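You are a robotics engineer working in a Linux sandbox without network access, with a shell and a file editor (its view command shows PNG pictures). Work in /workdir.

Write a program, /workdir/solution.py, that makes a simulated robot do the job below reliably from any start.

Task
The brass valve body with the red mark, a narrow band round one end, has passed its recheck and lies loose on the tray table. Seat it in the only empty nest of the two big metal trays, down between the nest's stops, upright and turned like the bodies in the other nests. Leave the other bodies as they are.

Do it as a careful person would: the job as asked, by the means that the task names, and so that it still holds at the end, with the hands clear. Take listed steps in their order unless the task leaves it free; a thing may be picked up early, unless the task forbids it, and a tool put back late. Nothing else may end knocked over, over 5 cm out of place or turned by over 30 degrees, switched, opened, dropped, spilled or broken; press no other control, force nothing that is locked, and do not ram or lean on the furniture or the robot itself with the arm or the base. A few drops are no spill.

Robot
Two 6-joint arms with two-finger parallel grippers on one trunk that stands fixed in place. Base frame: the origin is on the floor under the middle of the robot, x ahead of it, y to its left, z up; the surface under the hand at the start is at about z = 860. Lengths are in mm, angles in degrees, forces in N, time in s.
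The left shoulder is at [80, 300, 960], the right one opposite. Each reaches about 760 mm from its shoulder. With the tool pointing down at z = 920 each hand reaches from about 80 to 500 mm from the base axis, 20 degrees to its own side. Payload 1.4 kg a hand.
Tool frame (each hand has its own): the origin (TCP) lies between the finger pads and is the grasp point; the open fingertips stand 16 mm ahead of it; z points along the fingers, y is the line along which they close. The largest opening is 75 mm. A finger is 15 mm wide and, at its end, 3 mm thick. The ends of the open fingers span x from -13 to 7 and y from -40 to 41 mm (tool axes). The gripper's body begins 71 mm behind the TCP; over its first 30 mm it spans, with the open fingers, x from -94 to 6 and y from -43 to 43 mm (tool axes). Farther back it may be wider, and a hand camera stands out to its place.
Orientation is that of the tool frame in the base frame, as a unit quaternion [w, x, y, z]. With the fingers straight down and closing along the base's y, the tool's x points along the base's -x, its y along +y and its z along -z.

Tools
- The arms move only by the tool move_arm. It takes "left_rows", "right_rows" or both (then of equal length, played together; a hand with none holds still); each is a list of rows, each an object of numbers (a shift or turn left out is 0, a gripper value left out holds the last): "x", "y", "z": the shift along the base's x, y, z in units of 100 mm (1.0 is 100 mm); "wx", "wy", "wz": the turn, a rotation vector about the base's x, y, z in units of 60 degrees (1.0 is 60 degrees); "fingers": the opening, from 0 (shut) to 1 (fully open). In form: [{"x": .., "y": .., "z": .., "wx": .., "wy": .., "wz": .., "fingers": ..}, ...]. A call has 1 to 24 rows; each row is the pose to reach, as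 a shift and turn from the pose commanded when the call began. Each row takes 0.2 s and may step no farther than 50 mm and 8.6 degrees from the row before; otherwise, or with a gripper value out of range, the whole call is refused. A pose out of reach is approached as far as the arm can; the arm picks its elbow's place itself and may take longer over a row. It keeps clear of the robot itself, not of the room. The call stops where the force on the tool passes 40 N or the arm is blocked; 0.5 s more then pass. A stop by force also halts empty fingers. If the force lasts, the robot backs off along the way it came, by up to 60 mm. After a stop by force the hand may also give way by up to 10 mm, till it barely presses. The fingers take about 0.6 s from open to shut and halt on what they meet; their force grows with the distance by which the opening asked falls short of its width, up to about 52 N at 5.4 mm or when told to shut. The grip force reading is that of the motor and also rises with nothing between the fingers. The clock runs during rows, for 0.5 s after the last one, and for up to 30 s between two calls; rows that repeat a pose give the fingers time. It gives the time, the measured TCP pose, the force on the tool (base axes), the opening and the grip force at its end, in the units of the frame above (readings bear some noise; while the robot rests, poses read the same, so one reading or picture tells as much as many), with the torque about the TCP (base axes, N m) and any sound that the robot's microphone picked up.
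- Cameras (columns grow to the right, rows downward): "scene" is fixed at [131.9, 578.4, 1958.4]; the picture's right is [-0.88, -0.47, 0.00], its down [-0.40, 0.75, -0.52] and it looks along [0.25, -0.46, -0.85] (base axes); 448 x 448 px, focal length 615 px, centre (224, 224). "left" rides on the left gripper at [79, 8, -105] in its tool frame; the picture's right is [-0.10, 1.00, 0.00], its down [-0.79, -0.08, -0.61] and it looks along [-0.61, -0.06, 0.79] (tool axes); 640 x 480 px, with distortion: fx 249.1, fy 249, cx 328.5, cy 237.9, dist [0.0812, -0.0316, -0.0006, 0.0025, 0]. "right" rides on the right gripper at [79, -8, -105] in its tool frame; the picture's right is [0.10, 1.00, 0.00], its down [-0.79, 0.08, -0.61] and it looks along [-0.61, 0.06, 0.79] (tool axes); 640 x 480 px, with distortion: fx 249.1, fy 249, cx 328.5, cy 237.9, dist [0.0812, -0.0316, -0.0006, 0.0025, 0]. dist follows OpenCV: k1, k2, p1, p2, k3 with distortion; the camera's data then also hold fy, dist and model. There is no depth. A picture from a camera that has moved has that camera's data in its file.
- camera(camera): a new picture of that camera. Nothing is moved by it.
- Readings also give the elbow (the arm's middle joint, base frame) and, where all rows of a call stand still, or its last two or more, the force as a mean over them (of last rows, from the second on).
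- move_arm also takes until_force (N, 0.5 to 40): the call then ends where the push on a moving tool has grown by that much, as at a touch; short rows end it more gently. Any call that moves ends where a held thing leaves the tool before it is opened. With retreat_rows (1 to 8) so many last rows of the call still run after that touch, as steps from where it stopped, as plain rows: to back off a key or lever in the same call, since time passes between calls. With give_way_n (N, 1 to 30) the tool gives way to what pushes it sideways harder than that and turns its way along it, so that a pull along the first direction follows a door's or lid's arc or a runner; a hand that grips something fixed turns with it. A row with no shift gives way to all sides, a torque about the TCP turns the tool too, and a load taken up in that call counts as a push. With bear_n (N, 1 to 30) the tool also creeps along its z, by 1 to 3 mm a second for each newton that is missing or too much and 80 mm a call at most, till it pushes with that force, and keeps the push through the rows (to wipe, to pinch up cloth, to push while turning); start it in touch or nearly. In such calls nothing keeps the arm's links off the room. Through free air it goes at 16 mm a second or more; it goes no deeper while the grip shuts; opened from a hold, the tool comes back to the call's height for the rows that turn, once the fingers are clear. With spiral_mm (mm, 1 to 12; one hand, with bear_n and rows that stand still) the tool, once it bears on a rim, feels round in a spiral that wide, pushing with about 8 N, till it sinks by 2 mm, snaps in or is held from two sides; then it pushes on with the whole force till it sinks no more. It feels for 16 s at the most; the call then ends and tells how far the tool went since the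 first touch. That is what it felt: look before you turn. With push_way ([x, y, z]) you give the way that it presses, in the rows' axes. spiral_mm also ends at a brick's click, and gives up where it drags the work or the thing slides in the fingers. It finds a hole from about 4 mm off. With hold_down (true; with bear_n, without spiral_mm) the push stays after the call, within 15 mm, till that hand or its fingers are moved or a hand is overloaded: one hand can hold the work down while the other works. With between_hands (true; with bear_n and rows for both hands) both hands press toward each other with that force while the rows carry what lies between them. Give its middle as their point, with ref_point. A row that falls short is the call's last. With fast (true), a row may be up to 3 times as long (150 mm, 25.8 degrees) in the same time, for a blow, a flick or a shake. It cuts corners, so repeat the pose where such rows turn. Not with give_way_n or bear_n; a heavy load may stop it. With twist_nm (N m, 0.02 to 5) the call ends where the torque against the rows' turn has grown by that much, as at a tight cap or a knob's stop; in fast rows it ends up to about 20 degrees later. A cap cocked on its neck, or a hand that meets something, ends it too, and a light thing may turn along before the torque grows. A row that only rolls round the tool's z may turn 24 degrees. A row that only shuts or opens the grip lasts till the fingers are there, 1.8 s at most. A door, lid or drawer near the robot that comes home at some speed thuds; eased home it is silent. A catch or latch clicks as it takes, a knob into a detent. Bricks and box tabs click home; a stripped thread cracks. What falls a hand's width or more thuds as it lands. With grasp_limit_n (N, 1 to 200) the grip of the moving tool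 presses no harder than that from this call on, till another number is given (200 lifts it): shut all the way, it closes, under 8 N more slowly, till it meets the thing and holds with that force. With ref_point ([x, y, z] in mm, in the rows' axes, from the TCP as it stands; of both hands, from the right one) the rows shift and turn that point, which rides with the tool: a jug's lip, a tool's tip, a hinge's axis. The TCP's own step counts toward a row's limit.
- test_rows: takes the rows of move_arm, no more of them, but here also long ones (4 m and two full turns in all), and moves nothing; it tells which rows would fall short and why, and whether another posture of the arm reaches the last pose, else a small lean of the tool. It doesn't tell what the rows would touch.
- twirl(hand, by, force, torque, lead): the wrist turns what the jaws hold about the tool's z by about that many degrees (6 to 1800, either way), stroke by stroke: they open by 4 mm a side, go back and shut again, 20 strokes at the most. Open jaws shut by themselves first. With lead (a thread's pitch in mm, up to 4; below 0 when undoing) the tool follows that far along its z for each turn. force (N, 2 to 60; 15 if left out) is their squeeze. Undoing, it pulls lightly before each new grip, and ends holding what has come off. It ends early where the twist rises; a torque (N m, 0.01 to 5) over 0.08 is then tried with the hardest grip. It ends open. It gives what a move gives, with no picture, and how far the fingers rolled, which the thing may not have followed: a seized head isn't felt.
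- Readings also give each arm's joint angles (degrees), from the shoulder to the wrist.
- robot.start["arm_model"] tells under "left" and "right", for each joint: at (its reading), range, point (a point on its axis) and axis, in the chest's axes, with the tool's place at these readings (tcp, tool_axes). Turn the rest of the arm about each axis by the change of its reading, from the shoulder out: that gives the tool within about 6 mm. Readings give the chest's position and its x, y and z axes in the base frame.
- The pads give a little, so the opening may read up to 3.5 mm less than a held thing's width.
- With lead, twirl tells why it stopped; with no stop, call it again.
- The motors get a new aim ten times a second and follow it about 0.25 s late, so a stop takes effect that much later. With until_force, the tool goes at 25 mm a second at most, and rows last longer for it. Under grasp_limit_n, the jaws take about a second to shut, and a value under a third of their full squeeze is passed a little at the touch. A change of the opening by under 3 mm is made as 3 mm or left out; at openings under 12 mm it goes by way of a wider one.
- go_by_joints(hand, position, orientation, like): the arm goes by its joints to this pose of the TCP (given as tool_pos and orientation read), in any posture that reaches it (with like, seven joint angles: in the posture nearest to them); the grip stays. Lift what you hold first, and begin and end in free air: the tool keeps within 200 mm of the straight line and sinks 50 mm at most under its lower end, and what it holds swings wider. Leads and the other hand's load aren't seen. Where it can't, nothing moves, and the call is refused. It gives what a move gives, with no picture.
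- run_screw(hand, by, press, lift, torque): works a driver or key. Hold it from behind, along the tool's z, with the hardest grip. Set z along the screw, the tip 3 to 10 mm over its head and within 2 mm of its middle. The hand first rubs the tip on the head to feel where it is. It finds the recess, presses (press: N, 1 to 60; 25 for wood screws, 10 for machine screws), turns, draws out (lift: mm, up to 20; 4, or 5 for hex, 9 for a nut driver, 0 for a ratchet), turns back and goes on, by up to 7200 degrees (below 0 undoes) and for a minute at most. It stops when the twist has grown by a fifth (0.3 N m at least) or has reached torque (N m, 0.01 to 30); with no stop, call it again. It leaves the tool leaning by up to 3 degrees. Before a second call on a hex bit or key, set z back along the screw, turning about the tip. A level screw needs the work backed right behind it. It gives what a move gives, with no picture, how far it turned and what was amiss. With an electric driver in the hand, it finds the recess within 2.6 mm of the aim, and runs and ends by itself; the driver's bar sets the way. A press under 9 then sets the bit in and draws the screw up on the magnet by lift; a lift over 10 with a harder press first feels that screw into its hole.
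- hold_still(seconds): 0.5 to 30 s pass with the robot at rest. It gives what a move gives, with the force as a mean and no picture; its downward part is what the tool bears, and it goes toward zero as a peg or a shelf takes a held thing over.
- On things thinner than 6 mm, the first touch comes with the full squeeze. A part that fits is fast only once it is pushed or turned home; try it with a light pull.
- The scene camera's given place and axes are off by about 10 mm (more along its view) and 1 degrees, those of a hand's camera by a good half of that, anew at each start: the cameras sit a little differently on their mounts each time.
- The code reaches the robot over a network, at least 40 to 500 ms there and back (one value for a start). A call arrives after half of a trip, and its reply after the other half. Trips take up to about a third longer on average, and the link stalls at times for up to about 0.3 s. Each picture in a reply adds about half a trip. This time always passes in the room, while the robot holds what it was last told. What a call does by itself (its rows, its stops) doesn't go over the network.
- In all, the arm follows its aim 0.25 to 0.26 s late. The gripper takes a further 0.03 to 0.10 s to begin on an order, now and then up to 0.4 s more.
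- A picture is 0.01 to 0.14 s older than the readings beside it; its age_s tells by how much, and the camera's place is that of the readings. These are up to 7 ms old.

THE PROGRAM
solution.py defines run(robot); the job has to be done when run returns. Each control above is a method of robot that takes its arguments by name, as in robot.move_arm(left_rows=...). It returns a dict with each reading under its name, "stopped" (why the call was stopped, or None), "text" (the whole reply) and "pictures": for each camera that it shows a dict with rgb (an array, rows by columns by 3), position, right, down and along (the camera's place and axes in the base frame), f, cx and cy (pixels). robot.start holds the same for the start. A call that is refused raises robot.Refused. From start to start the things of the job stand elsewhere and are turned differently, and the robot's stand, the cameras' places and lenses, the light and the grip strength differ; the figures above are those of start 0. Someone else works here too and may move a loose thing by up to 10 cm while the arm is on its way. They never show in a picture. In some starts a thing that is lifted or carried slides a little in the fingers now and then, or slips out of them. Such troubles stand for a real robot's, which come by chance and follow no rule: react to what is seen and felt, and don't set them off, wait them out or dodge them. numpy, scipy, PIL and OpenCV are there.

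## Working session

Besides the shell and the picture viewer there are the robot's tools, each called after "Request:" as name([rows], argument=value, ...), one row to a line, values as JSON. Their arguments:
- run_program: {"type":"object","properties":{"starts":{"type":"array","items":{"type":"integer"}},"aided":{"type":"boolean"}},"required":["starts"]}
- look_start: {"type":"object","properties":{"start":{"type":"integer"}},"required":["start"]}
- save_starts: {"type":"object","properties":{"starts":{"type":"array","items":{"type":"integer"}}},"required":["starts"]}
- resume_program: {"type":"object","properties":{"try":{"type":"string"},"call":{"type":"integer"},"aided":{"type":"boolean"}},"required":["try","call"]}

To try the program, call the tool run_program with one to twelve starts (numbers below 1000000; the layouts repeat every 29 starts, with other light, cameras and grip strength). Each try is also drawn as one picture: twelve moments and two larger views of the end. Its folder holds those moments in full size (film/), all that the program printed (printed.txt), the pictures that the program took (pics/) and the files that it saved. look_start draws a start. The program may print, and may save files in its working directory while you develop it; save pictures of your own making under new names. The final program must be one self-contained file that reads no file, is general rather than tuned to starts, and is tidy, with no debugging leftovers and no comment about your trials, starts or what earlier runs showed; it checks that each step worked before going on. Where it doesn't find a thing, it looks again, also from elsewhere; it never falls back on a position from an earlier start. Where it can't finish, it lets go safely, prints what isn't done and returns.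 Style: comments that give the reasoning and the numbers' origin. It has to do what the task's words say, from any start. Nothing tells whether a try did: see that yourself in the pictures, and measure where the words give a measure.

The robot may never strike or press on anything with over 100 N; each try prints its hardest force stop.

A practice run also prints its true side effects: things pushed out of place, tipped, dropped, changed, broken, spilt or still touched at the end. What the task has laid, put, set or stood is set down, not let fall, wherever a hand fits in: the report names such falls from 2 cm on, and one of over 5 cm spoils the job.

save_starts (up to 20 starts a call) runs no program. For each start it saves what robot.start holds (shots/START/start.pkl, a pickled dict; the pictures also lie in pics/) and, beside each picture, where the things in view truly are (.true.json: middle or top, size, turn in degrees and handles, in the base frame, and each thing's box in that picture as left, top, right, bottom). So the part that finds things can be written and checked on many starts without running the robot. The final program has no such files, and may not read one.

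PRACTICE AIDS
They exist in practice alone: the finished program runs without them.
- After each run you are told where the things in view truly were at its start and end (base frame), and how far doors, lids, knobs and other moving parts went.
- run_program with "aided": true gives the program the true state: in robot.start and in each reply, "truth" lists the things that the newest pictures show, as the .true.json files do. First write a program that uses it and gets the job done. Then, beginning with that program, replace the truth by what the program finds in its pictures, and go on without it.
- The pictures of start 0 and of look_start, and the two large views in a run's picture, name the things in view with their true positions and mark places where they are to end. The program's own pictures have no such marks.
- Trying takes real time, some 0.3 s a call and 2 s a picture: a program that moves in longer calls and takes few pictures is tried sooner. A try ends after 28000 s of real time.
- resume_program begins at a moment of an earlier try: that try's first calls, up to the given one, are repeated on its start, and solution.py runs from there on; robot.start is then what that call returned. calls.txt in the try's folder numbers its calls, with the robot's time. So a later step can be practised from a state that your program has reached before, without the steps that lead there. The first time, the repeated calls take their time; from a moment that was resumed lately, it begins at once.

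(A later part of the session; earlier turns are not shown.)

```bash
cd /workdir; cat src/c_job.py
```

```text
# ---------------------------------------------------------------- planning

CARRY = 22.0   # the body travels this low over the table, so that it stays upright if it slips
HOVER = 18.0   # and this low over the tray, 10 mm above the stops
GATE = 110.0   # it comes to the tray from this far in front of the first row
LEANS = np.array([25, 35, 42, 48, 52, 56, 60, 65, 70])
TURNS = np.arange(0, 360, 10)
# A body set down tipped by up to 10 degrees drops level by itself; that gives the hand more reach.
TIPS = np.array([0, 3, -3, 6, -6, 8, 10, -10])
# The hand's lowest parts besides the fingers (tool frame): its camera, a cube of 25 mm, and its body.
UNDERSIDE = np.array([(79, -8, -105), (79, 8, -105), (-8, -35, -85), (-8, 35, -85), (-15, 0, -200)])
UNDERSIDE_RADIUS = 14.0

# One pick and set-down: the grip's turn against the body and its lean; spot is None for the nest.
Step = namedtuple("Step", "arm turn lean spot")


def grip(turn, lean):
    """The tool's pose, in the body's frame, that takes the upright port.

    The fingers' lowest corner (5, 16 in the tool's x, z) stays 6 mm above the tubes.  A hand that
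    leans far holds the port a little ahead of its grasp point, for reach.
    """
    turn, lean = np.broadcast_arrays(turn, lean)
    height = 2 * TUBE_Z + 6 + 5 * np.sin(np.radians(lean)) + 16 * np.cos(np.radians(lean))
    back = np.clip(0.4 * (lean - 45), 0, 6)
    return upright([0, 0, 0], turn) @ leaning(np.stack([-back, 0 * back, height], -1), 0, lean)


def lowest(T):
    """The height of the lowest point of a body at T."""
    return apply(T, [(38, 0, TUBE_Z), (-38, 0, TUBE_Z), (0, -38, TUBE_Z)])[..., 2].min(-1) - TUBE_Z


def tipped(turn, tip):
    """A body's pose when it rests on z = 0, tipped about the jaws of a grip with that turn."""
    T = pose(euler("ZYZ", turn, -tip, -turn), [0, 0, 0])
    T[..., 2, 3] = -lowest(T)
    return T


def levelled(T):
    return upright(T[:3, 3], yaw_of(T))


def raised(T, mm):
    return shift(z=mm) @ T


def front_of(nest, sites):
    """The frame of the row of nests nearest to the robot, with y toward the robot."""
    side = np.sign(inv(nest)[1, 3])
    row = max([0] + [side * PITCH[1] * j for _, j in sites])
    return levelled(nest) @ upright([0, side * row, 0], 90 - 90 * side)


def effort(arm, T, front):
    """The cost of working at tool poses T: joints near their ends, or the hand near table or tray."""
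    X = apply(T, UNDERSIDE)
    out = apply(inv(front), X)[..., 1] - UNDERSIDE_RADIUS
    ground = np.select([out < 20, out < TRAY_MARGIN], [TRAY_Z + BODY_TOP, TRAY_Z], TABLE_Z)
    room = (X[..., 2] - UNDERSIDE_RADIUS - ground).min(-1)
    return (np.maximum(arm.strain(T), arm.strain(raised(T, CARRY)))
            + np.where(room > 5, (np.maximum(25 - room, 0) / 20) ** 2, np.inf))


def plan(arms, body, nest, sites):
    """The first step of the cheapest chain of picks and set-downs that ends in the nest.

    A grip fixes the hand's azimuth against the body, so only few grips serve the nest.  The
    others bring the body to a spot on the table, in front of the tray, with another yaw.
    Each step costs 1 and the effort at its two ends; the first of arms is preferred.
    """
    front = front_of(nest, sites)
    columns = apply(inv(front) @ nest, [(*PITCH * site, 0) for site in [(0, 0), *sites]])[:, 0]
    spots = apply(front, [(x, y, TABLE_Z - TRAY_Z) for y in (150, 200, 240)
                          for x in np.linspace(columns.min(), columns.max(), 5)])
    places, yaw = np.vstack([body[:3, 3], spots]), yaw_of(body)
    grips = grip(TURNS, LEANS[:, None])
    # Axes: arm, lean, the grip's turn, then place and the body's yaw where they apply.
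    at_places = upright(places, yaw) @ grips[:, :, None]
    by_azimuth = np.array([effort(arm, at_places, front) for arm in arms]) + LEANS[:, None, None] / 200
    count = np.arange(len(TURNS))
    there = by_azimuth[:, :, (count[:, None] + count) % len(TURNS)].swapaxes(-1, -2)
    at_nest = nest @ tipped(TURNS[:, None], TIPS) @ grips[:, :, None]
    seat = np.array([(effort(arm, at_nest, front) + (TIPS / 10) ** 2).min(-1) for arm in arms])
    rest = seat
    for _ in range(3):
        from_spot = (1 + there + rest[..., None, None]).min((0, 1, 2))[1:]
        via = (there[..., 1:, :] + from_spot).reshape(seat.shape + (-1,))
        rest = np.minimum(seat, via.min(-1))
    total = there[..., 0, 0] + rest + 0.5 * np.arange(len(arms))[:, None, None]
    best = np.unravel_index(total.argmin(), total.shape)
    if np.isinf(total[best]):
        raise Stuck("no grip brings the body from where it lies to the nest")
    spot, turned = divmod(via[best].argmin(), len(TURNS))
    return Step(arms[best[0]], TURNS[best[2]], LEANS[best[1]],
                None if seat[best] <= rest[best] else upright(spots[spot], yaw + TURNS[turned]))


def viewpoint(arm, point, azimuth=None, away=0):
    """A pose from which the hand camera sees a point about 20 degrees clear of the fingers."""
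    if azimuth is None:
        azimuth = np.degrees(np.arctan2(*(point - arm.base[:3, 3])[1::-1]))
    lean, extra, aside = (a.ravel() for a in np.meshgrid(
        [30, 40, 50], [0, 30, 60, 100, 150], [0, 15, -15, 30, -30, 60, -60]))
    back, heading = 20 + 2.5 * (lean - 30) + away + extra, np.radians(azimuth + aside)
    poses = leaning(point + np.c_[-back * np.cos(heading), -back * np.sin(heading), 110 + 0 * back],
                    azimuth + aside, lean)
    cost = arm.strain(poses) + (lean - 30) / 30 + extra / 60 + abs(aside) / 30
    return poses[cost.argmin()] if np.isfinite(cost.min()) else None


# ---------------------------------------------------------------- the job

BODY = Thing(MARKED_BODY, np.eye(4))
WEIGHT = 2.6        # the body's, in N
GRIPPED = (20, 36)  # openings that tell of the port, 28 mm across, between the fingers
# Right fits meet half or more of the edges that should show, wrong ones about a fifth.
FAIR_SUPPORT = 0.3


def trace_body(view, T, others, spread):
    """Fit the body near T (in the camera); gives its pose and a score, which is 0 for a misfit."""
    stay = fit_edges(view, T, [BODY], others, (4, 3, 2, 2), np.divide(spread, 2))
    moved = fit_edges(view, fit_mask(view, T, [BODY], others, spread), [BODY], others, (5, 3, 2, 2))
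    # Against the brass of the tray the wider search can stray, so it has to do clearly better.
    fit = moved if moved.support > stay.support + 0.07 else stay
    band = band_share(view, fit.pose, others)
    if fit.support < FAIR_SUPPORT or (band is not None and band < 0.15):
        return fit.pose, 0.0
    return fit.pose, fit.support + overlap(view, fit.pose, BODY, others)


def trace_tray(view, T, sites, others, spread):
    """Fit the empty nest and its neighbours near T (in the camera)."""
    things, centres = tray_model(sites), PITCH * [(0, 0), *sites]

    def on_tray(X):
        return norm(X[:, None, :2] - centres, axis=2).min(1) < 50

    return fit_edges(view, fit_mask(view, T, things, others, spread, on_tray), things, others, (5, 3, 2, 2))


def is_seated(body, nest):
    """Level, on the nest's floor and within its 5 mm of play: so down between the stops."""
    T = inv(nest) @ body
    return (abs(T[:3, 3]) < [5.5, 5.5, 3.5]).all() and tilt_of(T) < 6 and abs(yaw_of(T)) < 8


class Job:
    def __init__(self, robot):
        self.robot = robot
        self.arms = [Arm(robot, side) for side in ("left", "right")]
        self.arm = None        # the arm at work; the other one is parked
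        self.nest_seen = {}    # each arm's latest sighting of the nest
        self.sites = []        # the filled nests round it
        self.held = None       # the body's pose in the tool frame, while it is held

    # ---- moving

    def park(self, arm):
        """Up, then aside: out of the other arm's way and out of the scene camera's view of the table."""
        side = np.sign(arm.base[1, 3])
        self.rise(arm)
        arm.move(leaning([300, 380 * side, TABLE_Z + 130], 18 * side, 15), step=40)

    def rise(self, arm):
        """Draw the empty hand up and back, to pass above the bodies."""
        tool = arm.tool()
        lift = TRAY_Z + BODY_TOP + 40 - tool[2, 3]
        if lift > 10:
            azimuth, _, lean = attitude(tool)
            arm.move(pose(np.eye(3), euler("Z", azimuth) @ [-lift * lean / 70, 0, lift]) @ tool, step=15)

    def use(self, arm):
        if self.arm not in (None, arm):
            self.park(self.arm)
        self.arm = arm

    def go_look(self, arm, point, azimuth=None, away=0):
        """Take a picture of a point with that arm; None if it cannot get a view."""
        target = viewpoint(arm, point, azimuth, away)
        if target is None:
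            return None
        self.use(arm)
        self.rise(arm)
        arm.move(target, step=40)
        return arm.look()

    def nearest_arm(self, point):
        return min(self.arms, key=lambda arm: norm(arm.base[:3, 3] - point))

    def scene(self):
        """A new picture from the scene camera, with the arms out of the way."""
        self.use(None)
        return View(self.robot.camera(camera="scene")["pictures"]["scene"])

    # ---- the nest

    def nest(self):
        """The nest as the arm at work has seen it, or else as the other one has."""
        arm = self.arm if self.arm in self.nest_seen else next(iter(self.nest_seen))
        return arm.seen(self.nest_seen[arm])

    def front(self):
        return front_of(self.nest(), self.sites)

    def tray_in(self, view):
        return placed(inv(view.pose) @ self.nest(), tray_model(self.sites))

    def note_nest(self, T):
        self.nest_seen[self.arm] = self.arm.calibrate(T, TRAY_Z, doubt=0.4)

    def survey(self, arm, guess, sites):
        """Look at a supposed nest from close by; true if its stops are there and nothing is in it."""
        looked = self.go_look(arm, guess[:3, 3], away=70)
        if looked is None:
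            return False
        view, hand = looked
        # Scene camera and arm may disagree by half a nest's pitch, so start from several places.
        fits = [trace_tray(view, inv(view.pose) @ guess @ shift(x, y), sites, hand, (15, 15, 10, 2.5, 2.5, 3))
                for x, y in ((0, 0), (35, 0), (-35, 0), (0, 30), (0, -30))]
        best = max(fits, key=lambda fit: fit.support + fit.steel)
        if best.support < FAIR_SUPPORT or best.steel < 0.6 or not floor_is_bare(view, view.pose @ best.pose):
            return False
        self.sites = filled_sites(view, view.pose @ best.pose)
        self.note_nest(fit_edges(view, best.pose, tray_model(self.sites), hand, (2, 2)).pose)
        return True

    def overviews(self):
        """Pictures to search in: the scene camera's, then the hands' from high over the table."""
        yield self.scene()
        for x, y in ((480, 150), (480, -150), (480, 350), (480, -350), (330, 100), (330, -100)):
            arm = self.nearest_arm([x, y, 0])
            self.use(arm)
            self.rise(arm)
            arm.move(leaning([x, y, TABLE_Z + 230], 0, 30), step=40)
            yield arm.look()[0]
        yield self.scene()

    def find_nest(self):
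        for view in self.overviews():
            for guess in nest_candidates(view):
                if self.survey(self.nearest_arm(guess[:3, 3]), guess, filled_sites(view, guess)):
                    return
        raise Stuck("no empty nest was found")

    # ---- the loose body

    def free_places(self, middle, reach):
        """Points round middle where a loose body could stand: on the table, or on the tray by the nest."""
        span = np.arange(-reach, reach + 1, 5.0)
        X = np.stack(np.meshgrid(span + middle[0], span + middle[1], TABLE_Z), -1).reshape(-1, 3)
        local = apply(inv(self.nest()), X)[:, :2]
        on_tray = apply(inv(self.front()), X)[:, 1] < TRAY_MARGIN
        X[on_tray, 2] = TRAY_Z
        taken = norm(local[:, None] - PITCH * self.sites, axis=2).min(1) < 45
        return X[~on_tray | ((norm(local, axis=1) < 80) & ~taken)]

    def leads(self, expected):
        """Poses where the body may be, each with how far to stand back when looking there."""
        if expected is not None:
            yield expected, 0
            # Someone may have moved it by 100 mm, or it may have rolled.
            yield expected, 100
        for view in self.overviews():
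            guesses = body_candidates(view, view.pose, self.free_places([500, 0], 400), 3)
            fits = [fit_edges(view, inv(view.pose) @ T, [BODY], [], (3, 2, 2), (15, 15, 5, 1, 1, 15))
                    for T in guesses]
            for k in np.argsort([-fit.support for fit in fits]):
                yield guesses[k], 0

    def spot_body(self, view, hand, expected):
        """The pose, in the camera, of the marked body somewhere round the expected one, or None."""
        others = hand + self.tray_in(view)
        guesses = [expected] + body_candidates(view, view.pose, self.free_places(expected[:3, 3], 150), 3)
        T, score = max((trace_body(view, inv(view.pose) @ T, others, (10, 10, 10, 3, 3, 10)) for T in guesses),
                       key=lambda found: found[1])
        return T if score > 1.0 else None

    def note_body(self, T):
        """The pose of a body seen at T in the camera; one that lies on the table calibrates the arm."""
        arm = self.arm
        if apply(inv(self.front()) @ arm.tool() @ arm.mount, T[:3, 3])[1] < TRAY_MARGIN + 30:
            return arm.tool() @ arm.mount @ T
        return levelled(arm.seen(arm.calibrate(T, TABLE_Z, doubt=1.2)))

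    def plan(self, body):
        first = self.arm or self.nearest_arm(body[:3, 3])
        arms = sorted(self.arms, key=lambda arm: arm is not first)
        return plan(arms, levelled(body), levelled(self.nest()), self.sites)

    def find_body(self, expected):
        """The body's pose and the next step, once the arm for that step sees it in mid picture."""
        for body, away in self.leads(expected):
            for _ in range(4):
                step = self.plan(body)
                if step.spot is None and step.arm not in self.nest_seen:
                    if not self.survey(step.arm, self.nest(), self.sites):
                        raise Stuck("the other arm cannot see the nest")
                looked = self.go_look(step.arm, body[:3, 3], yaw_of(body) + step.turn, away)
                T = looked and self.spot_body(*looked, body)
                if T is None:
                    break
                aimed_at, body = body, looked[0].pose @ T
                if away == 0 and norm((body - aimed_at)[:2, 3]) < 45:
                    body = self.note_body(T)
                    step = self.plan(body)
                    if step.arm is self.arm and (step.spot is not None or self.arm in self.nest_seen):
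                        return body, step
                away = 0
        raise Stuck("the marked body was not found upright on the table")

    # ---- holding

    def check_body(self, body):
        """A closer fix on the body from a new picture; None if it is no longer there."""
        view, hand = self.arm.look()
        T, score = trace_body(view, inv(view.pose) @ body, hand + self.tray_in(view), (4, 4, 4, 2, 2, 4))
        return self.note_body(T) if score and near(view.pose @ T, body, 15, 12) else None

    def pick(self, body, step):
        """Take the body by its port and lift it; false if it was not where it had been seen."""
        arm, hold = self.arm, grip(step.turn, step.lean)
        for height in (30, 0, 0, 0):
            arm.settle(raised(levelled(body) @ hold, height), step=15 if height else 8)
            body = self.check_body(body)
            if body is None:
                return False
            if near(arm.tool(), levelled(body) @ hold, 3, 3):
                break
        # Closing draws the port to the middle between the fingers.
        self.held = inv(arm.tool()) @ body
        self.held[1, 3] -= apply(self.held, [0, 0, hold[2, 3]])[1]
        arm.set_fingers(0)
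        arm.bear(WEIGHT)
        self.carry(raised(arm.tool(), CARRY), step=8)
        return True

    def carry(self, target, step=20, mm=3.0):
        self.arm.settle(target, step, mm)
        if not GRIPPED[0] < self.arm.opening < GRIPPED[1]:
            raise Halted("the body is not between the fingers")

    def check_hold(self, with_nest=False):
        """Measure how the body sits in the fingers now and, if asked, where the nest is."""
        arm = self.arm
        view, hand = arm.look()
        T, score = trace_body(view, inv(arm.mount) @ self.held, hand + self.tray_in(view), (4, 4, 4, 5, 5, 6))
        if not score:
            raise Halted("the body is not seen in the fingers")
        self.held = arm.mount @ T
        if with_nest:
            fit = trace_tray(view, inv(view.pose) @ self.nest(), self.sites, hand + placed(T, [BODY]),
                             (6, 6, 4, 1.5, 1.5, 2))
            if fit.support < FAIR_SUPPORT:
                raise Halted("the nest is not seen")
            self.note_nest(fit.pose)

    def resting_pose(self, place):
        """The tool's pose that rests the held body on a place, tipped no more than the arm needs."""
        turn = attitude(inv(self.held))[0]
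        poses = place @ tipped(turn, TIPS) @ inv(self.held)
        cost = effort(self.arm, poses, self.front()) + (TIPS / 10) ** 2
        return poses[cost.argmin()] if np.isfinite(cost.min()) else None

    def touch_down(self, target):
        """Lower the body, and hand its weight over to what it stands on."""
        self.arm.move(raised(target, -2), step=6, free=False)
        self.arm.bear(-0.5)

    def release(self):
        """Open the fingers and draw them clear; gives the pose in which the body was left."""
        arm = self.arm
        body, self.held = arm.tool() @ self.held, None
        arm.bear(0.0)
        arm.set_fingers(1)
        self.rise(arm)
        return upright([*body[:2, 3], self.level_at(body)], yaw_of(body))

    def level_at(self, T):
        return TRAY_Z if (inv(self.front()) @ T)[1, 3] < TRAY_MARGIN else TABLE_Z

    def outside(self, tool):
        """That tool pose, drawn straight out from the tray till the held body is at the gate."""
        front = self.front()
        short = GATE - (inv(front) @ tool @ self.held)[1, 3]
        return pose(np.eye(3), front[:3, 1] * max(short, 0)) @ tool

    def set_down(self, spot=None):
        """Put the held body on the table: at spot, or else as it is held, clear of the tray."""
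        self.carry(self.outside(self.arm.tool()))
        target = None if spot is None else self.resting_pose(spot)
        if target is None:
            target = raised(self.arm.tool(), TABLE_Z - lowest(self.arm.tool() @ self.held))
        self.carry(raised(target, CARRY))
        self.touch_down(target)
        return self.release()

    def seat(self):
        """Lower the held body into the nest and let go; where that fails, set it on the table."""
        arm, target = self.arm, self.resting_pose(self.nest())
        if target is None:
            return self.set_down()
        self.carry(self.outside(raised(target, HOVER)))
        self.check_hold(with_nest=True)
        for _ in range(8):
            target = self.resting_pose(self.nest())
            if target is None:
                break
            miss = offset(raised(target, HOVER) @ self.held, arm.tool() @ self.held)
            if norm(miss[:2]) < 2.2 and abs(miss[2]) < 8 and norm(miss[3:]) < 3:
                self.touch_down(target)
                self.check_hold(with_nest=True)
                T = inv(self.nest()) @ arm.tool() @ self.held
                if lowest(T) < 3.5 and norm(T[:2, 3]) < 4.5 and abs(yaw_of(T)) < 6:
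                    return self.release()
                arm.bear(WEIGHT)
                self.carry(raised(arm.tool(), HOVER), step=8)
            self.carry(raised(target, HOVER), step=15, mm=2)
            self.check_hold(with_nest=True)
        return self.set_down()

    def recover(self):
        """After a halt, end with the hand empty and clear; gives where the body is to be expected."""
        if self.held is None:
            return None
        if GRIPPED[0] < self.arm.opening < GRIPPED[1]:
            return self.set_down()
        return self.release()

    def sits_in_nest(self, expected):
        """Whether a new picture shows the body seated."""
        view, hand = self.go_look(self.arm, self.nest()[:3, 3])
        tray = trace_tray(view, inv(view.pose) @ self.nest(), self.sites, hand + placed(inv(view.pose) @ expected, [BODY]),
                          (6, 6, 4, 1.5, 1.5, 2))
        others = hand + placed(tray.pose, tray_model(self.sites))
        T, score = trace_body(view, tray.pose, others, (4, 4, 4, 3, 3, 5))
        return tray.support > FAIR_SUPPORT and score > 0 and is_seated(T, tray.pose)

    def do(self):
        for arm in self.arms:
            self.park(arm)
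        self.find_nest()
        expected = None
        for _ in range(12):
            try:
                expected, step = self.find_body(expected)
                if self.pick(expected, step):
                    self.check_hold()
                    expected = self.seat() if step.spot is None else self.set_down(step.spot)
            except Halted as halt:
                print("Starting over:", halt)
                expected = self.recover()
            if expected is not None and near(expected, self.nest(), 15, 20) and self.sits_in_nest(expected):
                return
        raise Stuck("it would not go into the nest")

    def finish(self):
        """Leave the hands empty and clear."""
        self.recover()
        self.use(None)


def run(robot):
    job = Job(robot)
    try:
        job.do()
        print("The marked body is seated in the nest.")
    except (Stuck, Halted, robot.Refused) as trouble:
        print("Not done: the marked body is not seated;", trouble)
    try:
        job.finish()
    except (Halted, robot.Refused) as trouble:
        print("Not done: the hands are not clear;", trouble)
```

```bash
cd /workdir; sed -n 320,345p src/a_vision.py; ls runs; cut -c1-230 runs/010_start5/trace.txt | head -200
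```

```text
    return found, np.where((peaks[pick] > 0) & (b > 0.25), np.minimum(b, 1), 0)


def visible_edges(view, T, things, others):
    """Edge points of things (posed in the frame T) that show, with the kinds on their two sides."""
    scene = placed(T, things) + others
    X, tangents = [], []
    for thing in things:
        in_camera = T @ thing.pose
        # The rows far behind the first thing are mostly hidden, and only cost time.
        if norm(in_camera[:3, 3]) < norm(T[:3, 3]) + 130:
            eye = inv(in_camera)[:3, 3]
            for points, along in (part.edges(eye) for part in thing.parts):
                X.append(apply(in_camera, points))
                tangents.append(along @ in_camera[:3, :3].T)
    X = np.vstack(X)
    uv, normals = view.image_normals(X, np.vstack(tangents))
    keep = view.shows(uv, 5) & (X[:, 2] > 20)
    X, uv, normals = X[keep], uv[keep], normals[keep]
    depth, kinds = cast(scene, view.rays(np.vstack([uv - 0.05 * normals, uv + 0.05 * normals])))
    depth, kinds = depth.reshape(2, -1), kinds.reshape(2, -1)
    # An end face mirrors its surroundings, so only its edge to the bore can be relied on.
    vague = (kinds == END_FACE).any(0) & ~(kinds == BORE).any(0)
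    keep = ((kinds[0] != kinds[1]) & (abs(depth.min(0) - X[:, 2]) < 1.2)
            & ~vague & ~(kinds == HAND).any(0))
    return apply(inv(T), X[keep]), uv[keep], normals[keep], kinds[:, keep]
002_start1
004_start0
005_start0
006_start2
006_start4
008_start5
009_start5
010_start18
010_start5
  move l [396.9 303.1 970.6] [-0. -0.] err [-0.2  0.7 -1.1] 0.4 q [ 0. 25. 63. 93. -0.  0.] drift [ 0.   0.   0.1 -0.1  0.   0. ] w 74.9 F [-6.3, -1.0, -3.6] 
  move l [300. 380. 990.] [18. 15.] err [0.5 1.5 0. ] 0.3 q [19. -8. 96. 78.  0.  1.] drift [-0.2  0.   0.   0.  -0.1 -0.1] w 74.9 F [2.6, 0.5, -0.7] 
  move r [ 394.9 -299.7  970.6] [ 0.5 -0.7] err [-0.3  0.9 -1.1] 0.5 q [ 0. 25. 63. 93.  0. -0.] drift [ 0.   0.   0.1 -0.1  0.   0. ] w 74.9 F [-4.3, 0.0, -1.1] 
  move r [ 300. -380.  990.] [-18.  15.] err [ 0.6 -0.6 -0.1] 0.3 q [-18.  -8.  96.  78.  -0.  -1.] drift [ 0.  -0.   0.1 -0.1 -0.   0.1] w 74.9 F [1.9, 0.0, 1.6] 
#pic 4 call 5 scene ([441.0, 19.0, 885.0], 78.0, 0)
  move l [573.1  86.1 990. ] [-22.6  40. ] err [-1.  -0.5 -1. ] 0.5 q [-23.  39.  43.  59.  -0.  -0.] drift [-0.1 -0.1  0.1 -0.1  0.1  0.1] w 74.9 F [-10.9, 5.5, -5.2] 
#pic 6 call 7 left ([441.0, 19.0, 885.0], 78.0, 0)
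  tray 7 sup 0.51 steel 0.87 moved [18.3 -8.  -2.4 -0.7 -0.1  0.9] sites 13
  tray 8 sup 0.51 steel 0.87 moved [-16.7  -8.   -2.4  -0.8  -0.1   0.9] sites 13
  tray 9 sup 0.51 steel 0.87 moved [53.3 -8.1 -2.4 -0.8 -0.1  0.9] sites 13
  tray 10 sup 0.51 steel 0.87 moved [ 18.3 -38.   -2.4  -0.7  -0.1   0.9] sites 13
  tray 11 sup 0.51 steel 0.87 moved [18.3 21.9 -2.5 -0.8 -0.1  0.9] sites 13
  calib [ 0.  -0.7  0.1  1.2  0.3 -0.2] mount [-6.2  8.9 -4.3  1.1  0.   0.3] seen [681.1  60.8 879.9] 90.4 tilt 0.1
  move l [300. 380. 990.] [18. 15.] err [ 0.9 -0.7  0.5] 0.4 q [18. -8. 96. 76. -0.  1.] drift [ 0.   0.   0.1 -0.   0.1  0. ] w 74.9 F [2.9, -0.7, 1.5] 
#pic 13 call 9 scene ([441.0, 19.0, 885.0], 78.0, 0)
PLAN body [435.  15. 860.] 72 left turn 250 lean 56 nest
  move l [419.2  27.3 970. ] [-38.  30.] err [-0.9  0.5 -0.8] 0.1 q [-37.  22.  70.  57.   0.   1.] drift [ 0.   0.1 -0.1  0.1  0.1 -0. ] w 74.9 F [-5.7, 5.2, -2.7] 
#pic 15 call 11 left ([458.0, 116.0, 885.0], 70.0, 0)
  body 16 score 0.0 sup 0.0 band -1 moved [-0. -0. -0. -0. -0. -0.] at [435.  15. 860.] 72.0
  body 17 score 0.0 sup 0.2 band -1 moved [  2.4  -2.  -13.7   2.7   7.7 -11.7] at [467.3 116.5 846.3] -179.8
  body 18 score 0.0 sup 0.17 band -1 moved [-0.2  0.2 -1.8  0.2  0.2 -0.8] at [465.1 120.3 858.2] -60.8
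  body 19 score 0.0 sup 0.26 band -1 moved [  2.4 -13.   10.1   3.1   9.6  -4.7] at [439.9 117.2 870.1] -172.7
PLAN body [435.  15. 860.] -12 left turn 270 lean 56 nest
  move l [434.  35. 970.] [-87.  30.] err [-0.3 -0.  -1. ] 0.3 q [-31.  32.  53.  76.  24.  53.] drift [ 0.1  0.  -0.1 -0.   0.2 -0. ] w 74.9 F [-0.3, -0.5, 0.4] 
#pic 21 call 13 left ([458.0, 116.0, 885.0], 70.0, 0)
  body 22 score 0.0 sup 0.0 band -1 moved [-0.  0.  0.  0.  0. -0.] at [435.  15. 860.] -12.0
PLAN body [435. -10. 860.] -156 left turn 120 lean 25 (array([440.6, 129.4, 859.8]), 154)
  move l [418.8   1.8 970. ] [-36.  30.] err [-0.3  1.1 -0.6] 0.1 q [-40.  26.  65.  59.  -2.  -3.] drift [ 0.   0.1 -0.3  0.1  0.1 -0.1] w 74.9 F [-2.6, 2.6, -1.3] 
#pic 24 call 15 left ([458.0, 116.0, 885.0], 70.0, 0)
  body 25 score 0.0 sup 0.0 band -1 moved [ 0. -0.  0. -0.  0.  0.] at [435. -10. 860.] -156.0
  body 26 score 0.0 sup 0.04 band -1 moved [-0.6  0.1 -0.3 -0.  -0.1 -0.8] at [455.5 105.3 859.7] -144.8
  body 27 score 0.0 sup 0.17 band -1 moved [ 13.7   8.5 -12.5  15.2   2.5  -9. ] at [468.9 110.1 847.5] -153.0
  body 28 score 0.0 sup 0.14 band -1 moved [-17.7  -5.3   1.6  10.2   2.5 -42.3] at [434.   97.  861.6] 161.6
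  move l [ 480.  150. 1090.] [-0. 30.] err [ 0.4 -0.3 -0.3] 0.6 q [-22.  32.  26.  93. -10. -19.] drift [-0.1 -0.1  0.1 -0.2 -0.2 -0.1] w 74.9 F [-6.7, 2.9, -6.7] 
#pic 30 call 17 left ([458.0, 116.0, 885.0], 70.0, 0)
PLAN body [695.  25. 880.] 120 left turn 230 lean 65 nest
  move l [626.1  37.2 990. ] [-10.  50.] err [0.8 0.8 4.7] 0.7 q [-28.  52.  26.  53. -14. -11.] drift [-0.1  0.2 -0.2  0.2 -0.2 -0.1] w 74.9 F [-3.4, 2.4, -0.2] 
#pic 32 call 19 left ([458.0, 116.0, 885.0], 70.0, 0)
  body 33 score 0.0 sup 0.2 band -1 moved [-32.9  -0.7  14.3   8.4  -3.7  10.3] at [712.1  -3.1 894.3] 130.3
  body 34 score 0.0 sup 0.28 band -1 moved [ 0.3 -1.2  2.6  0.3 -0.  -0.8] at [731.2  85.4 882.6] 95.2
  body 35 score 0.0 sup 0.3 band -1 moved [-13.1 -10.7  17.4  -1.3  -1.8 -16.2] at [738.1  95.7 897.4] 163.8
  body 36 score 0.0 sup 0.15 band -1 moved [12.4 -1.8 12.2  4.  -1.1 24.5] at [712.8  99.9 892.2] 84.5
PLAN body [695.  25. 880.] 24 left turn 290 lean 65 nest
  move l [625.5  96.9 990. ] [-46.  50.] err [-0.2 -1.9 -1. ] 0.3 q [-15.  48.  34.  53.  23.  21.] drift [-0.   0.1 -0.1  0.1  0.  -0.1] w 74.9 F [-9.3, 2.1, -3.0] 
#pic 38 call 21 left ([458.0, 116.0, 885.0], 70.0, 0)
  body 39 score 0.0 sup 0.1 band -1 moved [-0.4 -0.2 -0.1  0.1 -0.  -0.1] at [694.7  24.7 879.9] 23.9
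  body 40 score 0.0 sup 0.14 band -1 moved [-1.  -1.2  3.1 -0.2  0.  -0.7] at [699.6  28.5 883.1] 23.3
  body 41 score 0.0 sup 0.34 band -1 moved [-29.3  -3.3   4.9   2.   -1.5  -2.6] at [712.1   3.1 884.9] 105.4
  body 42 score 0.0 sup 0.17 band -1 moved [-0.2 -0.8  0.6  0.2  0.1  0.8] at [720.8  84.9 880.6] 96.8
PLAN body [590. 345. 860.] 180 left turn 240 lean 56 nest
  move l [567.5 306.  970. ] [60. 40.] err [-0.4 -0.7 -0.4] 0.3 q [ -7.  45.  35.  81. -36. -61.] drift [-0.   0.2 -0.1  0.1 -0.1 -0.1] w 74.9 F [-4.6, 0.3, -1.4] 
#pic 44 call 24 left ([458.0, 116.0, 885.0], 70.0, 0)
  body 45 score 0.0 sup 0.11 band -1 moved [-35.6  22.3  19.9   2.5  -6.2  14.2] at [625.6 322.7 879.9] -165.8
  move l [300. 380. 990.] [18. 15.] err [0.8 0.1 1.6] 0.4 q [18. -8. 95. 77. -0.  0.] drift [ 0.1  0.1  0.1 -0.1  0.   0.2] w 74.9 F [3.0, 0.6, 1.6] 
  move r [ 480. -150. 1090.] [-0. 30.] err [-0.6 -0.2 -1.4] 0.2 q [22. 31. 27. 94. 11. 19.] drift [ 0.   0.1 -0.2  0.1  0.   0.1] w 74.9 F [-7.6, -4.7, -7.0] 
#pic 48 call 27 right ([458.0, 116.0, 885.0], 70.0, 0)
PLAN body [670.  90. 880.] 84 left turn 250 lean 60 nest
  move r [ 300. -380.  990.] [-18.  15.] err [1.4 0.3 1.7] 0.6 q [-18.  -9.  95.  78.   0.  -1.] drift [-0.1  0.1 -0.1  0.1 -0.   0.2] w 74.9 F [3.2, -0.6, 2.4] 
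  move l [607.1 120.7 990. ] [-26.  50.] err [ 0.2  2.6 -2. ] 0.3 q [-16.  35.  56.  39.   7.   7.] drift [-0.   0.   0.  -0.1  0.   0. ] w 74.9 F [-8.6, 2.6, -2.7] 
#pic 51 call 30 left ([458.0, 116.0, 885.0], 70.0, 0)
  body 52 score 0.0 sup 0.23 band -1 moved [ -1.7 -30.8  33.6   3.6   5.4  22. ] at [700.4  85.1 913.6] 106.0
  body 53 score 0.0 sup 0.4 band -1 moved [ -8.6 -19.8  12.   -1.9  -5.9   3.9] at [748.7  74.4 892. ] 87.9
  body 54 score 0.0 sup 0.23 band -1 moved [-11.1  -2.5   0.1  -0.1  -1.9  -9.7] at [740.4  80.5 880.1] 134.3
  body 55 score 0.0 sup 0.26 band -1 moved [-19.2   6.2  12.1   5.5  -6.5  -1.8] at [700.1   9.8 892.1] 106.2
PLAN body [680.  95. 880.] 132 left turn 230 lean 60 nest
  move l [610.   92.6 990. ] [ 2. 50.] err [-1.   0.7 -1.3] 0.3 q [-25.  41.  45.  47. -20. -18.] drift [-0.1  0.2 -0.4  0.1 -0.1 -0. ] w 74.9 F [-6.5, 3.7, -1.9] 
#pic 57 call 32 left ([458.0, 116.0, 885.0], 70.0, 0)
  body 58 score 0.0 sup 0.25 band -1 moved [  7.8 -13.7  26.    5.2  -8.5  15.1] at [684.9 109.9 906. ] 147.1
  body 59 score 0.0 sup 0.26 band -1 moved [ 18.2 -18.1  25.8  -0.8   2.1 -14.5] at [737.8  91.7 905.8] 57.5
  body 60 score 0.0 sup 0.27 band -1 moved [-21.   -6.6  12.6   5.3  -7.4   3.4] at [702.8   2.  892.6] 111.4
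  body 61 score 0.0 sup 0.14 band -1 moved [-1.8 -0.6  2.9 -0.1 -0.3  0.4] at [715.   81.9 882.9] -107.6
PLAN body [655.  90. 880.] 144 left turn 230 lean 60 nest
  move l [587.1  73.1 990. ] [14. 50.] err [-0.1 -0.4 -0.4] 0.4 q [-30.  43.  40.  55. -32. -32.] drift [-0.1  0.5 -1.   0.7 -0.2 -0.1] w 74.9 F [-2.6, 2.3, -0.9] 
#pic 63 call 34 left ([458.0, 116.0, 885.0], 70.0, 0)
  body 64 score 0.0 sup 0.3 band -1 moved [-18.4 -13.3  32.2  -3.6  -3.4  39.4] at [677.7  89.9 912.2] -176.6
  body 65 score 0.0 sup 0.43 band -1 moved [  7.8 -22.8  11.6  -3.2   0.2  22.8] at [746.9  95.1 891.6] 118.8
  body 66 score 0.0 sup 0.17 band -1 moved [ 2.2  2.1 -0.3  0.   0.6  0.6] at [700.5  33.  879.7] 36.6
  body 67 score 0.0 sup 0.24 band -1 moved [-4.5 15.6 15.5 -0.8 -4.2 -5.3] at [731.   87.9 895.5] -101.3
  move l [ 480.  350. 1090.] [-0. 30.] err [-1.5  1.  -1.5] 0.5 q [ 8. 22. 42. 86.  3.  7.] drift [-0.1  0.7 -1.3  0.8 -0.  -0.1] w 74.9 F [-3.6, -1.2, -4.0] 
#pic 69 call 36 left ([458.0, 116.0, 885.0], 70.0, 0)
PLAN body [700.  30. 880.] 96 left turn 240 lean 65 nest
  move l [636.1  58.5 990. ] [-24.  50.] err [ 0.3 -0.4  2.4] 0.1 q [-23.  50.  29.  50.   1.   1.] drift [-0.1  0.6 -0.9  0.5 -0.  -0. ] w 74.9 F [-12.4, 4.6, -3.3] 
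#pic 71 call 38 left ([458.0, 116.0, 885.0], 70.0, 0)
  body 72 score 0.0 sup 0.54 band -1 moved [-42.1 -18.9   2.7   1.6  -2.6  -3.6] at [723.2  -9.9 882.7] 92.4
  body 73 score 0.0 sup 0.22 band -1 moved [14.2 -4.7 15.9 -5.2  1.  52.7] at [728.2  94.6 895.9] 148.8
  body 74 score 0.0 sup 0.21 band -1 moved [-9.1  2.5  2.2  2.5  0.9 -1.7] at [729.1  82.5 882.2] 178.3
  body 75 score 0.0 sup 0.18 band -1 moved [ 22.2  -9.6  20.6   5.2   1.9 -15.3] at [714.8  16.  900.6] -27.3
PLAN body [455. 120. 860.] -96 left turn 10 lean 25 (array([480.7, 129.7, 859.9]), 24)
  move l [453.6 140.  970. ] [-86.  30.] err [ 0.6 -0.8 -1.1] 0.6 q [-17.  29.  59.  81.  28.  67.] drift [-0.1  0.1 -0.4  0.1 -0.  -0.1] w 74.9 F [5.5, -1.2, 2.4] 
#pic 77 call 40 left ([458.0, 116.0, 885.0], 70.0, 0)
  body 78 score 0.0 sup 0.13 band -1 moved [ 1.1 -0.4  1.2  0.1  0.  -0.1] at [454.5 119.  861.2] -96.1
  body 79 score 1.48 sup 0.65 band 0.68 moved [-7.8  1.3 -0.3  1.5 -1.2  9.9] at [440.  118.9 859.7] 69.9
  body 80 score 0.0 sup 0.15 band -1 moved [-0.6 -1.4  0.   0.2 -0.1  0.4] at [463.5 129.8 860. ] -59.6
  body 81 score 0.0 sup 0.43 band -1 moved [  1.9 -14.   -0.9  -1.8  -0.5 -31.7] at [440.3 118.3 859.1] 160.3
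  calib [-0.  -0.6  0.   0.9  1.3  0.9] mount [-5.8  9.  -4.3  1.1 -0.1  0.3] seen [441.7 114.4 860. ] 68.7 tilt 0.9
PLAN body [441.7 114.4 860. ] 69 left turn 240 lean 56 nest
  move l [438.9 117.9 931.7] [-51.3  56. ] err [ 1.6 -0.3  1.6] 0.1 q [-17.   5. 112.  12.  27.  20.] drift [-0.1  0.1 -0.1 -0.   0.  -0. ] w 74.9 F [4.0, 0.0, -0.4] 
#pic 83 call 42 left ([458.0, 116.0, 885.0], 70.0, 0)
  body 84 score 1.48 sup 0.63 band 0.72 moved [ 1.7 -2.9  1.5  0.2 -0.   0.2] at [445.  115.  861.6] 68.9
  calib [-0.  -1.1  0.8  0.7  1.1  0.8] mount [-5.8  9.  -4.3  1.1 -0.1  0.3] seen [441.8 116.2 860.3] 69.1 tilt 0.4
  move l [439.1 119.7 902. ] [-50.9  56. ] err [ 0.8 -0.7  1.1] 0.1 q [-17.   9. 116.   4.  27.  20.] drift [-0.   0.1  0.  -0.2  0.1  0. ] w 74.9 F [-0.4, -0.2, 2.2] 
#pic 86 call 44 left ([458.0, 116.0, 885.0], 70.0, 0)
  body 87 score 1.37 sup 0.53 band 0.53 moved [ 0.9 -0.6  0.3  0.2 -0.1  0.2] at [442.8 116.9 860.5] 69.3
  calib [-0.  -1.1  0.8  0.7  1.   0.6] mount [-5.8  9.  -4.3  1.1 -0.1  0.3] seen [442.9 117.2 860.3] 69.5 tilt 0.3
  fingers 0 28.1 56.9 [440.4 118.7 902.4]
  bear 2.6 [441.2 117.7 904. ] [-51.    0.4  56.7]
  move l [441.2 117.7 926. ] [-51.   56.7] err [-0.   0.5 -2.4] 0.2 q [-17.   6. 113.   8.  27.  20.] drift [-0.  -0.1 -0.2  0.1  0.1  0. ] w 28.1 F [-0.6, -0.2, -5.2] 
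#pic 89 call 48 left ([458.0, 115.0, 906.0], 70.0, 1)
  body 90 score 1.43 sup 0.6 band 0.5 moved [-0.7 -0.3  0.  -0.1  0.3 -0. ] at [443.9 113.8 881.3] 69.0
  HOLD [ 2.4  3.6 42.5] [-120.1    0.2   55.7] in nest 
STOPPED stopped in row 6 (left hand): the held thing left the tool; the commanded pose is now the measured one clock: 131.5
left_tool_pos: [510.6, 88.1, 949.0]
left_orientation: [0.483, 0.311, 0.801, -0.168]
left_ft_force: [0.4, -0.1, 0.0]
left_moment: [-0.02, -0.01, 0.01]
left_gripper_width: 0.0
left_grasp_force: 43.6
left_joint angles: [20.4, 14.8, 0.0, 115.0, -9.7, 72.5, -11.9]
left_elbow: [142.0, 270.2, 
  bear 0.0 [504.1  88.  950.1] [-42.5   1.6  61.1]
  fingers 1 74.9 0.1 [503.9  88.3 949.8]
  move l [490.5 100.5 970.6] [-42.4  61.1] err [ 1.3 -0.6  0.6] 0.3 q [-19.  10. 102.   8.  18.  12.] drift [ 0.  -0.2  0.   0.   0.2  0.1] w 74.9 F [2.1, -2.3, -1.4] 
PLAN body [510.9  83.  860. ] 78 left turn 250 lean 56 nest
  move l [494.   93.7 970. ] [-32.4  30. ] err [-2.2  1.3  0.4] 0.4 q [-25.  29.  59.  62.   3.   6.] drift [-0.   0.  -0.1 -0.1  0.1  0.2] w 74.9 F [-9.5, 4.6, -4.5] 
#pic 93 call 54 left ([471.0, 109.0, 885.0], 84.0, 0)
  body 94 score 1.46 sup 0.61 band 0.84 moved [12.2 61.6  1.3 -2.   0.4  5.6] at [453.3 108.2 861.3] 83.1
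  body 95 score 0.0 sup 0.08 band -1 moved [-0.2  0.7  1.1 -0.1 -0.  -0.8] at [466.4  92.6 861.1] -144.8
  body 96 score 0.0 sup 0.4 band -1 moved [  2.2 -11.2   0.    5.3  -3.5  -2.3] at [454.5 107.  860. ] -98.3
  body 97 score 0.0 sup 0.14 band -1 moved [-0.7 -1.   0.4 -0.1 -0.1  1.3] at [464.7 102.6 860.4] -34.7
PLAN body [453.3 108.2 861.3] 83 left turn 250 lean 56 nest
  move l [435.4 117.3 971.3] [-26.9  30. ] err [ 3.2 -1.3 -0.3] 0.5 q [-26.  15.  78.  56.  -0.   1.] drift [-0.  -0.2  0.1  0.1  0.  -0. ] w 74.9 F [5.3, -1.5, 2.2] 
#pic 99 call 56 left ([471.0, 109.0, 885.0], 84.0, 0)
  body 100 score 1.47 sup 0.62 band 0.81 moved [ 0.7 -1.  -2.7  0.4 -0.  -0.8] at [454.5 108.7 858.7] 82.4
  body 101 score 1.47 sup 0.63 band 0.82 moved [  1.6 -11.2  -1.6  -0.8   0.2  -1.4] at [454.6 108.7 858.4] 82.6
  body 102 score 0.0 sup 0.34 band -1 moved [  6.5 -13.4  -4.5  -1.5  -1.2 -29.2] at [456.9 107.8 855.5] 174.8
  body 103 score 0.0 sup 0.21 band -1 moved [ -3.1   7.6 -11.1  12.7   0.6 -12.4] at [476.9 110.6 848.9] -60.5
  calib [-0.  -0.9  0.3  1.3  0.5  0.1] mount [-5.8  9.  -4.3  1.1 -0.1  0.3] seen [455.1 110.3 859.4] 83.3 tilt 0.7
PLAN body [455.1 110.3 859.4] 83 left turn 250 lean 56 nest
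  move l [451.2 112.3 931.1] [-26.7  56. ] err [-1.  -0.8  1. ] 0.7 q [-25.   5. 114.   5.   1.   1.] drift [-0.1 -0.2  0.3 -0.4 -0.2  0. ] w 74.9 F [2.7, -1.2, 0.7] 
#pic 105 call 58 left ([471.0, 109.0, 885.0], 84.0, 0)
  body 106 score 1.4 sup 0.56 band 0.7 moved [ 0.2 -1.6  1.4  0.  -0.1  0.5] at [456.8 110.3 860.9] 83.8
  calib [-0.  -1.1  0.6  1.2  0.6  0.2] mount [-5.8  9.  -4.3  1.1 -0.1  0.3] seen [455.6 110.5 860.4] 83.6 tilt 0.1
  move l [451.6 112.4 902.1] [-26.4  56. ] err [-0.5 -1.3  0.6] 0.2 q [-26.   9. 118.  -3.   0.   0.] drift [ 0.  -0.1  0.3 -0.4 -0.2  0.1] w 74.9 F [-0.6, 1.1, 0.7] 
#pic 108 call 60 left ([471.0, 109.0, 885.0], 84.0, 0)
  body 109 score 1.38 sup 0.53 band 0.47 moved [-1.  -0.1  0.2  0.  -0.2  0.5] at [455.6 109.4 860.6] 84.1
  calib [-0.  -1.   0.5  1.2  0.6  0.2] mount [-5.8  9.  -4.3  1.1 -0.1  0.3] seen [455.6 109.2 860.4] 84.1 tilt 0.2
  fingers 0 28.1 57.2 [451.1 111.3 901.8]
  bear 2.6 [451.9 111.4 902.8] [-26.3  -0.3  56.3]
  move l [451.9 111.4 924.8] [-26.3  56.3] err [-1.   1.1 -1.1] 0.1 q [-25.   6. 116.   2.   0.   0.] drift [ 0.  -0.1  0.  -0.1 -0.2  0.1] w 28.1 F [-0.2, -0.3, -5.2] 
#pic 111 call 64 left ([469.0, 109.0, 906.0], 80.0, 0)
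  body 112 score 1.51 sup 0.66 band 0.45 moved [-0.1  0.1  0.4 -0.3  0.  -2.7] at [455.1 110.  881.8] 81.7
  HOLD [ 1.6  4.4 41.9] [-107.9   -0.3   55.9] in nest 
  move l [562.3  62.5 939.7] [-18.2  58.8] err [0.6 0.8 3.1] 0.2 q [-27.  28.  84.   9.  -8.  -5.] drift [-0.   0.1  0.1 -0.3 -0.2  0.1] w 28.1 F [-5.6, 2.8, -3.3] 
  move l [562.3  62.5 939.7] [-18.2  58.8] err [1.7 0.5 3.3] 0.7 q [-27.  28.  84.   8.  -8.  -5.] drift [-0.1  0.2  0.1  0.  -0.2  0.1] w 28.1 F [-3.6, 1.0, -3.3] 
  move l [562.3  62.5 939.7] [-18.2  58.8] err [ 0.9 -0.6  3.2] 0.6 q [-27.  28.  84.   8.  -8.  -5.] drift [-0.1  0.3  0.1  0.2 -0.3  0. ] w 28.1 F [-1.8, 0.3, -1.4] 
  move l [562.3  62.5 939.7] [-18.2  58.8] err [-1.   0.4 -0.5] 0.3 q [-27.  28.  84.   9.  -8.  -5.] drift [-0.1  0.3  0.1  0.1 -0.2  0.1] w 28.1 F [-4.9, 3.0, -2.6] 
#pic 117 call 69 left ([581.0, 63.0, 920.0], 88.0, 3)
  body 118 score 1.35 sup 0.53 band 0.5 moved [-0.1 -0.4 -0.   0.   0.1 -0.9] at [567.9  60.7 897.4] 89.0
  tray 119 sup 0.62 steel 0.0 moved [ 0.9 -3.9  1.8  1.2 -0.1  0.5] sites 13
  calib [ 0.  -0.1 -0.   0.3  0.9  0.6] mount [-5.8  9.  -4.3  1.1 -0.1  0.3] seen [687.   56.9 880.8] 89.8 tilt 0.8
  HOLD [ 1.5  4.9 42. ] [-107.    -0.2   55.9] in nest [  0.7 115.   13.5  -3.7   1.2  -1.2]
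  move l [680.6  59.  941.2] [-17.3  58.1] err [-1.3 -1.4 -0.7] 0.3 q [-22.  54.  40.  28.  -5.  -3.] drift [ 0.   0.6 -0.5  0.5 -0.2  0.1] w 28.1 F [-9.1, 2.6, -4.0] 
  move l [680.6  59.  941.2] [-17.3  58.1] err [-0.4 -0.7  0.3] 0.4 q [-22.  54.  38.  30.  -5.  -4.] drift [ 0.   0.5 -0.2  0.2 -0.3  0.2] w 28.1 F [-9.0, 3.9, -2.8] 
#pic 122 call 72 left ([695.0, 59.0, 922.0], 89.0, 1)
  body 123 score 1.31 sup 0.57 band 0.35 moved [ 0.4  0.5 -0.1 -0.1 -0.2 -1.5] at [685.8  56.4 899.7] 88.3
  tray 124 sup 0.51 steel 0.62 moved [ 1.2  1.3  1.8 -1.1  0.   0.4] sites 13
  calib [ 0.   0.6 -1.   0.7  0.7  0.4] mount [-5.8  9.  -4.3  1.1 -0.1  0.3] seen [687.5  57.7 880.7] 90.4 tilt 0.2
  HOLD [ 1.1  4.3 42. ] [-105.5   -0.4   55.9] in nest [-1.7 -0.2 17.1 -1.5  0.8 -1.9]
  move l [680.9  59.4 920.9] [-15.1  59.1] err [ 3.  -0.8  3.7] 0.8 q [-22.  53.  44.  22.  -7.  -4.] drift [ 0.   0.5 -0.2  0.2 -0.3  0.2] w 28.1 F [8.9, -3.2, -0.6] press
  bear -0.5 [683.8  60.  922.8] [-15.4  -0.2  59.7]
#pic 126 call 75 left ([698.0, 63.0, 907.0], 91.0, 3)
  body 127 score 1.4 sup 0.55 band 0.39 moved [-0.   0.2 -0.1  0.1 -0.   0.4] at [690.6  57.6 881.2] 90.6
  tray 128 sup 0.49 steel 0.65 moved [-2.3  1.3 -0.2  1.3 -0.2  0.2] sites 13
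  calib [ 0.   0.7 -0.8 -0.   0.8  0.5] mount [-5.8  9.  -4.3  1.1 -0.1  0.3] seen [687.5  54.8 880.2] 90.5 tilt 0.7
  HOLD [ 1.2  4.2 42.1] [-105.9   -0.4   56. ] in nest [ 2.2 -4.4  0.9 -4.6  1.1 -0. ]
  bear 2.6 [685.4  59.6 923.9] [-15.4  -0.1  60.3]
  move l [685.4  59.6 941.9] [-15.4  60.3] err [-0.6 -0.2 -6. ] 0.6 q [-22.  53.  41.  26.  -7.  -4.] drift [ 0.   0.2 -0.2  0.1 -0.3  0.2] w 28.1 F [-2.0, 0.9, -5.2] 
  move l [685.4  59.6 941.9] [-15.4  60.3] err [ 1.1  1.2 -2.8] 0.2 q [-22.  53.  41.  26.  -7.  -4.] drift [-0.1  0.  -0.1  0.1 -0.3  0.2] w 28.1 F [9.6, -4.5, -2.3] 
  move l [685.4  59.6 941.9] [-15.4  60.3] err [-0.  -0.6 -3.2] 0.3 q [-22.  53.  41.  26.  -7.  -4.] drift [ 0.  -0.1 -0.1  0.1 -0.1  0.2] w 28.1 F [-4.5, 2.2, -4.3] 
  move l [685.4  59.6 941.9] [-15.4  60.3] err [ 0.4  0.2 -2.1] 0.2 q [-22.  53.  41.  26.  -7.  -4.] drift [-0.  -0.3 -0.   0.1 -0.2  0.2] w 28.1 F [6.2, -1.3, -3.1] 
  move l [680.9  59.4 940.9] [-15.1  59.1] err [-0.5  0.7 -5.5] 0.7 q [-22.  53.  41.  28.  -7.  -4.] drift [-0.  -0.5  0.   0.  -0.1  0.2] w 28.1 F [3.0, 0.4, -4.3] 
  move l [680.9  59.4 940.9] [-15.1  59.1] err [ 0.8 -1.2 -0.6] 0.2 q [-23.  53.  41.  27.  -7.  -4.] drift [ 0.  -0.6  0.1  0.1 -0.1  0.1] w 28.1 F [7.8, -3.7, -2.2] 
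#pic 135 call 83 left ([695.0, 63.0, 924.0], 91.0, 2)
  body 136 score 1.24 sup 0.46 band 0.41 moved [-0.1  0.1 -0.1 -0.1 -0.2  0.8] at [688.   56.5 900.3] 91.5
  tray 137 sup 0.48 steel 0.57 moved [-0.5 -0.1  2.2 -0.4  0.2 -0.5] sites 13
  calib [ 0.   1.  -1.1 -0.1  0.9  0.6] mount [-5.8  9.  -4.3  1.1 -0.1  0.3] seen [688.6  53.9 881.4] 89.9 tilt 0.2
  HOLD [ 1.5  4.  42.2] [-106.8   -0.7   56. ] in nest [ 2.1 -0.4 17.9 -3.6  0.6  1.5]
  move l [682.6  56.1 921.9] [-16.9  58.9] err [ 0.1  0.  10.2] 1.1 q [-22.  53.  43.  25.  -6.  -4.] drift [ 0.  -0.6  0.1  0.1 -0.1  0.1] w 28.1 F [-7.5, 3.1, -2.1] press
  bear -0.5 [677.1  57.2 925. ] [-16.7  -0.3  58. ]
#pic 139 call 86 left ([689.0, 62.0, 909.0], 90.0, 1)
  body 140 score 1.43 sup 0.57 band 0.39 moved [ 0.1  0.1  0.1  0.2  0.2 -0.6] at [682.4  55.5 883. ] 89.5
  tray 141 sup 0.6 steel 0.52 moved [ 0.1  0.2 -1.4  0.4 -0.2  0.5] sites 13
  calib [ 0.   1.  -0.9 -0.4  0.8  0.6] mount [-5.8  9.  -4.3  1.1 -0.1  0.3] seen [688.9  53.9 880.1] 90.5 tilt 0.4
  HOLD [ 1.2  4.1 42.1] [-106.2   -0.4   56.1] in nest [ 1.5  6.   2.9 -2.3  0.5 -0.9]
  bear 2.6 [677.3  57.1 926.2] [-16.6  -0.2  58.2]
  move l [677.3  57.1 944.2] [-16.6  58.2] err [0.4 0.5 1.3] 0.4 q [-22.  52.  41.  29.  -6.  -4.] drift [ 0.  -0.5 -0.1  0.4 -0.1  0.1] w 28.1 F [5.5, -2.6, -4.1] 
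  move l [682.6  56.1 941.9] [-16.9  58.9] err [ 2.2  0.1 12.2] 1.4 q [-22.  53.  39.  29.  -5.  -4.] drift [ 0.  -0.2  0.1  0.4  0.   0.1] w 28.1 F [-15.6, 5.4, -4.6] 
  move l [682.6  56.1 941.9] [-16.9  58.9] err [-0.9  1.3  4.7] 0.5 q [-22.  52.  40.  29.  -5.  -4.] drift [ 0.   0.2 -0.1  0.4  0.3  0. ] w 28.1 F [1.2, -1.0, -0.3] 
  move l [682.6  56.1 941.9] [-16.9  58.9] err [-1.5  0.2  0.4] 0.5 q [-22.  53.  39.  30.  -5.  -4.] drift [0.  0.3 0.  0.1 0.3 0.1] w 28.1 F [-3.1, 1.1, -1.0] 
#pic 146 call 92 left ([691.0, 59.0, 926.0], 89.0, 1)
```

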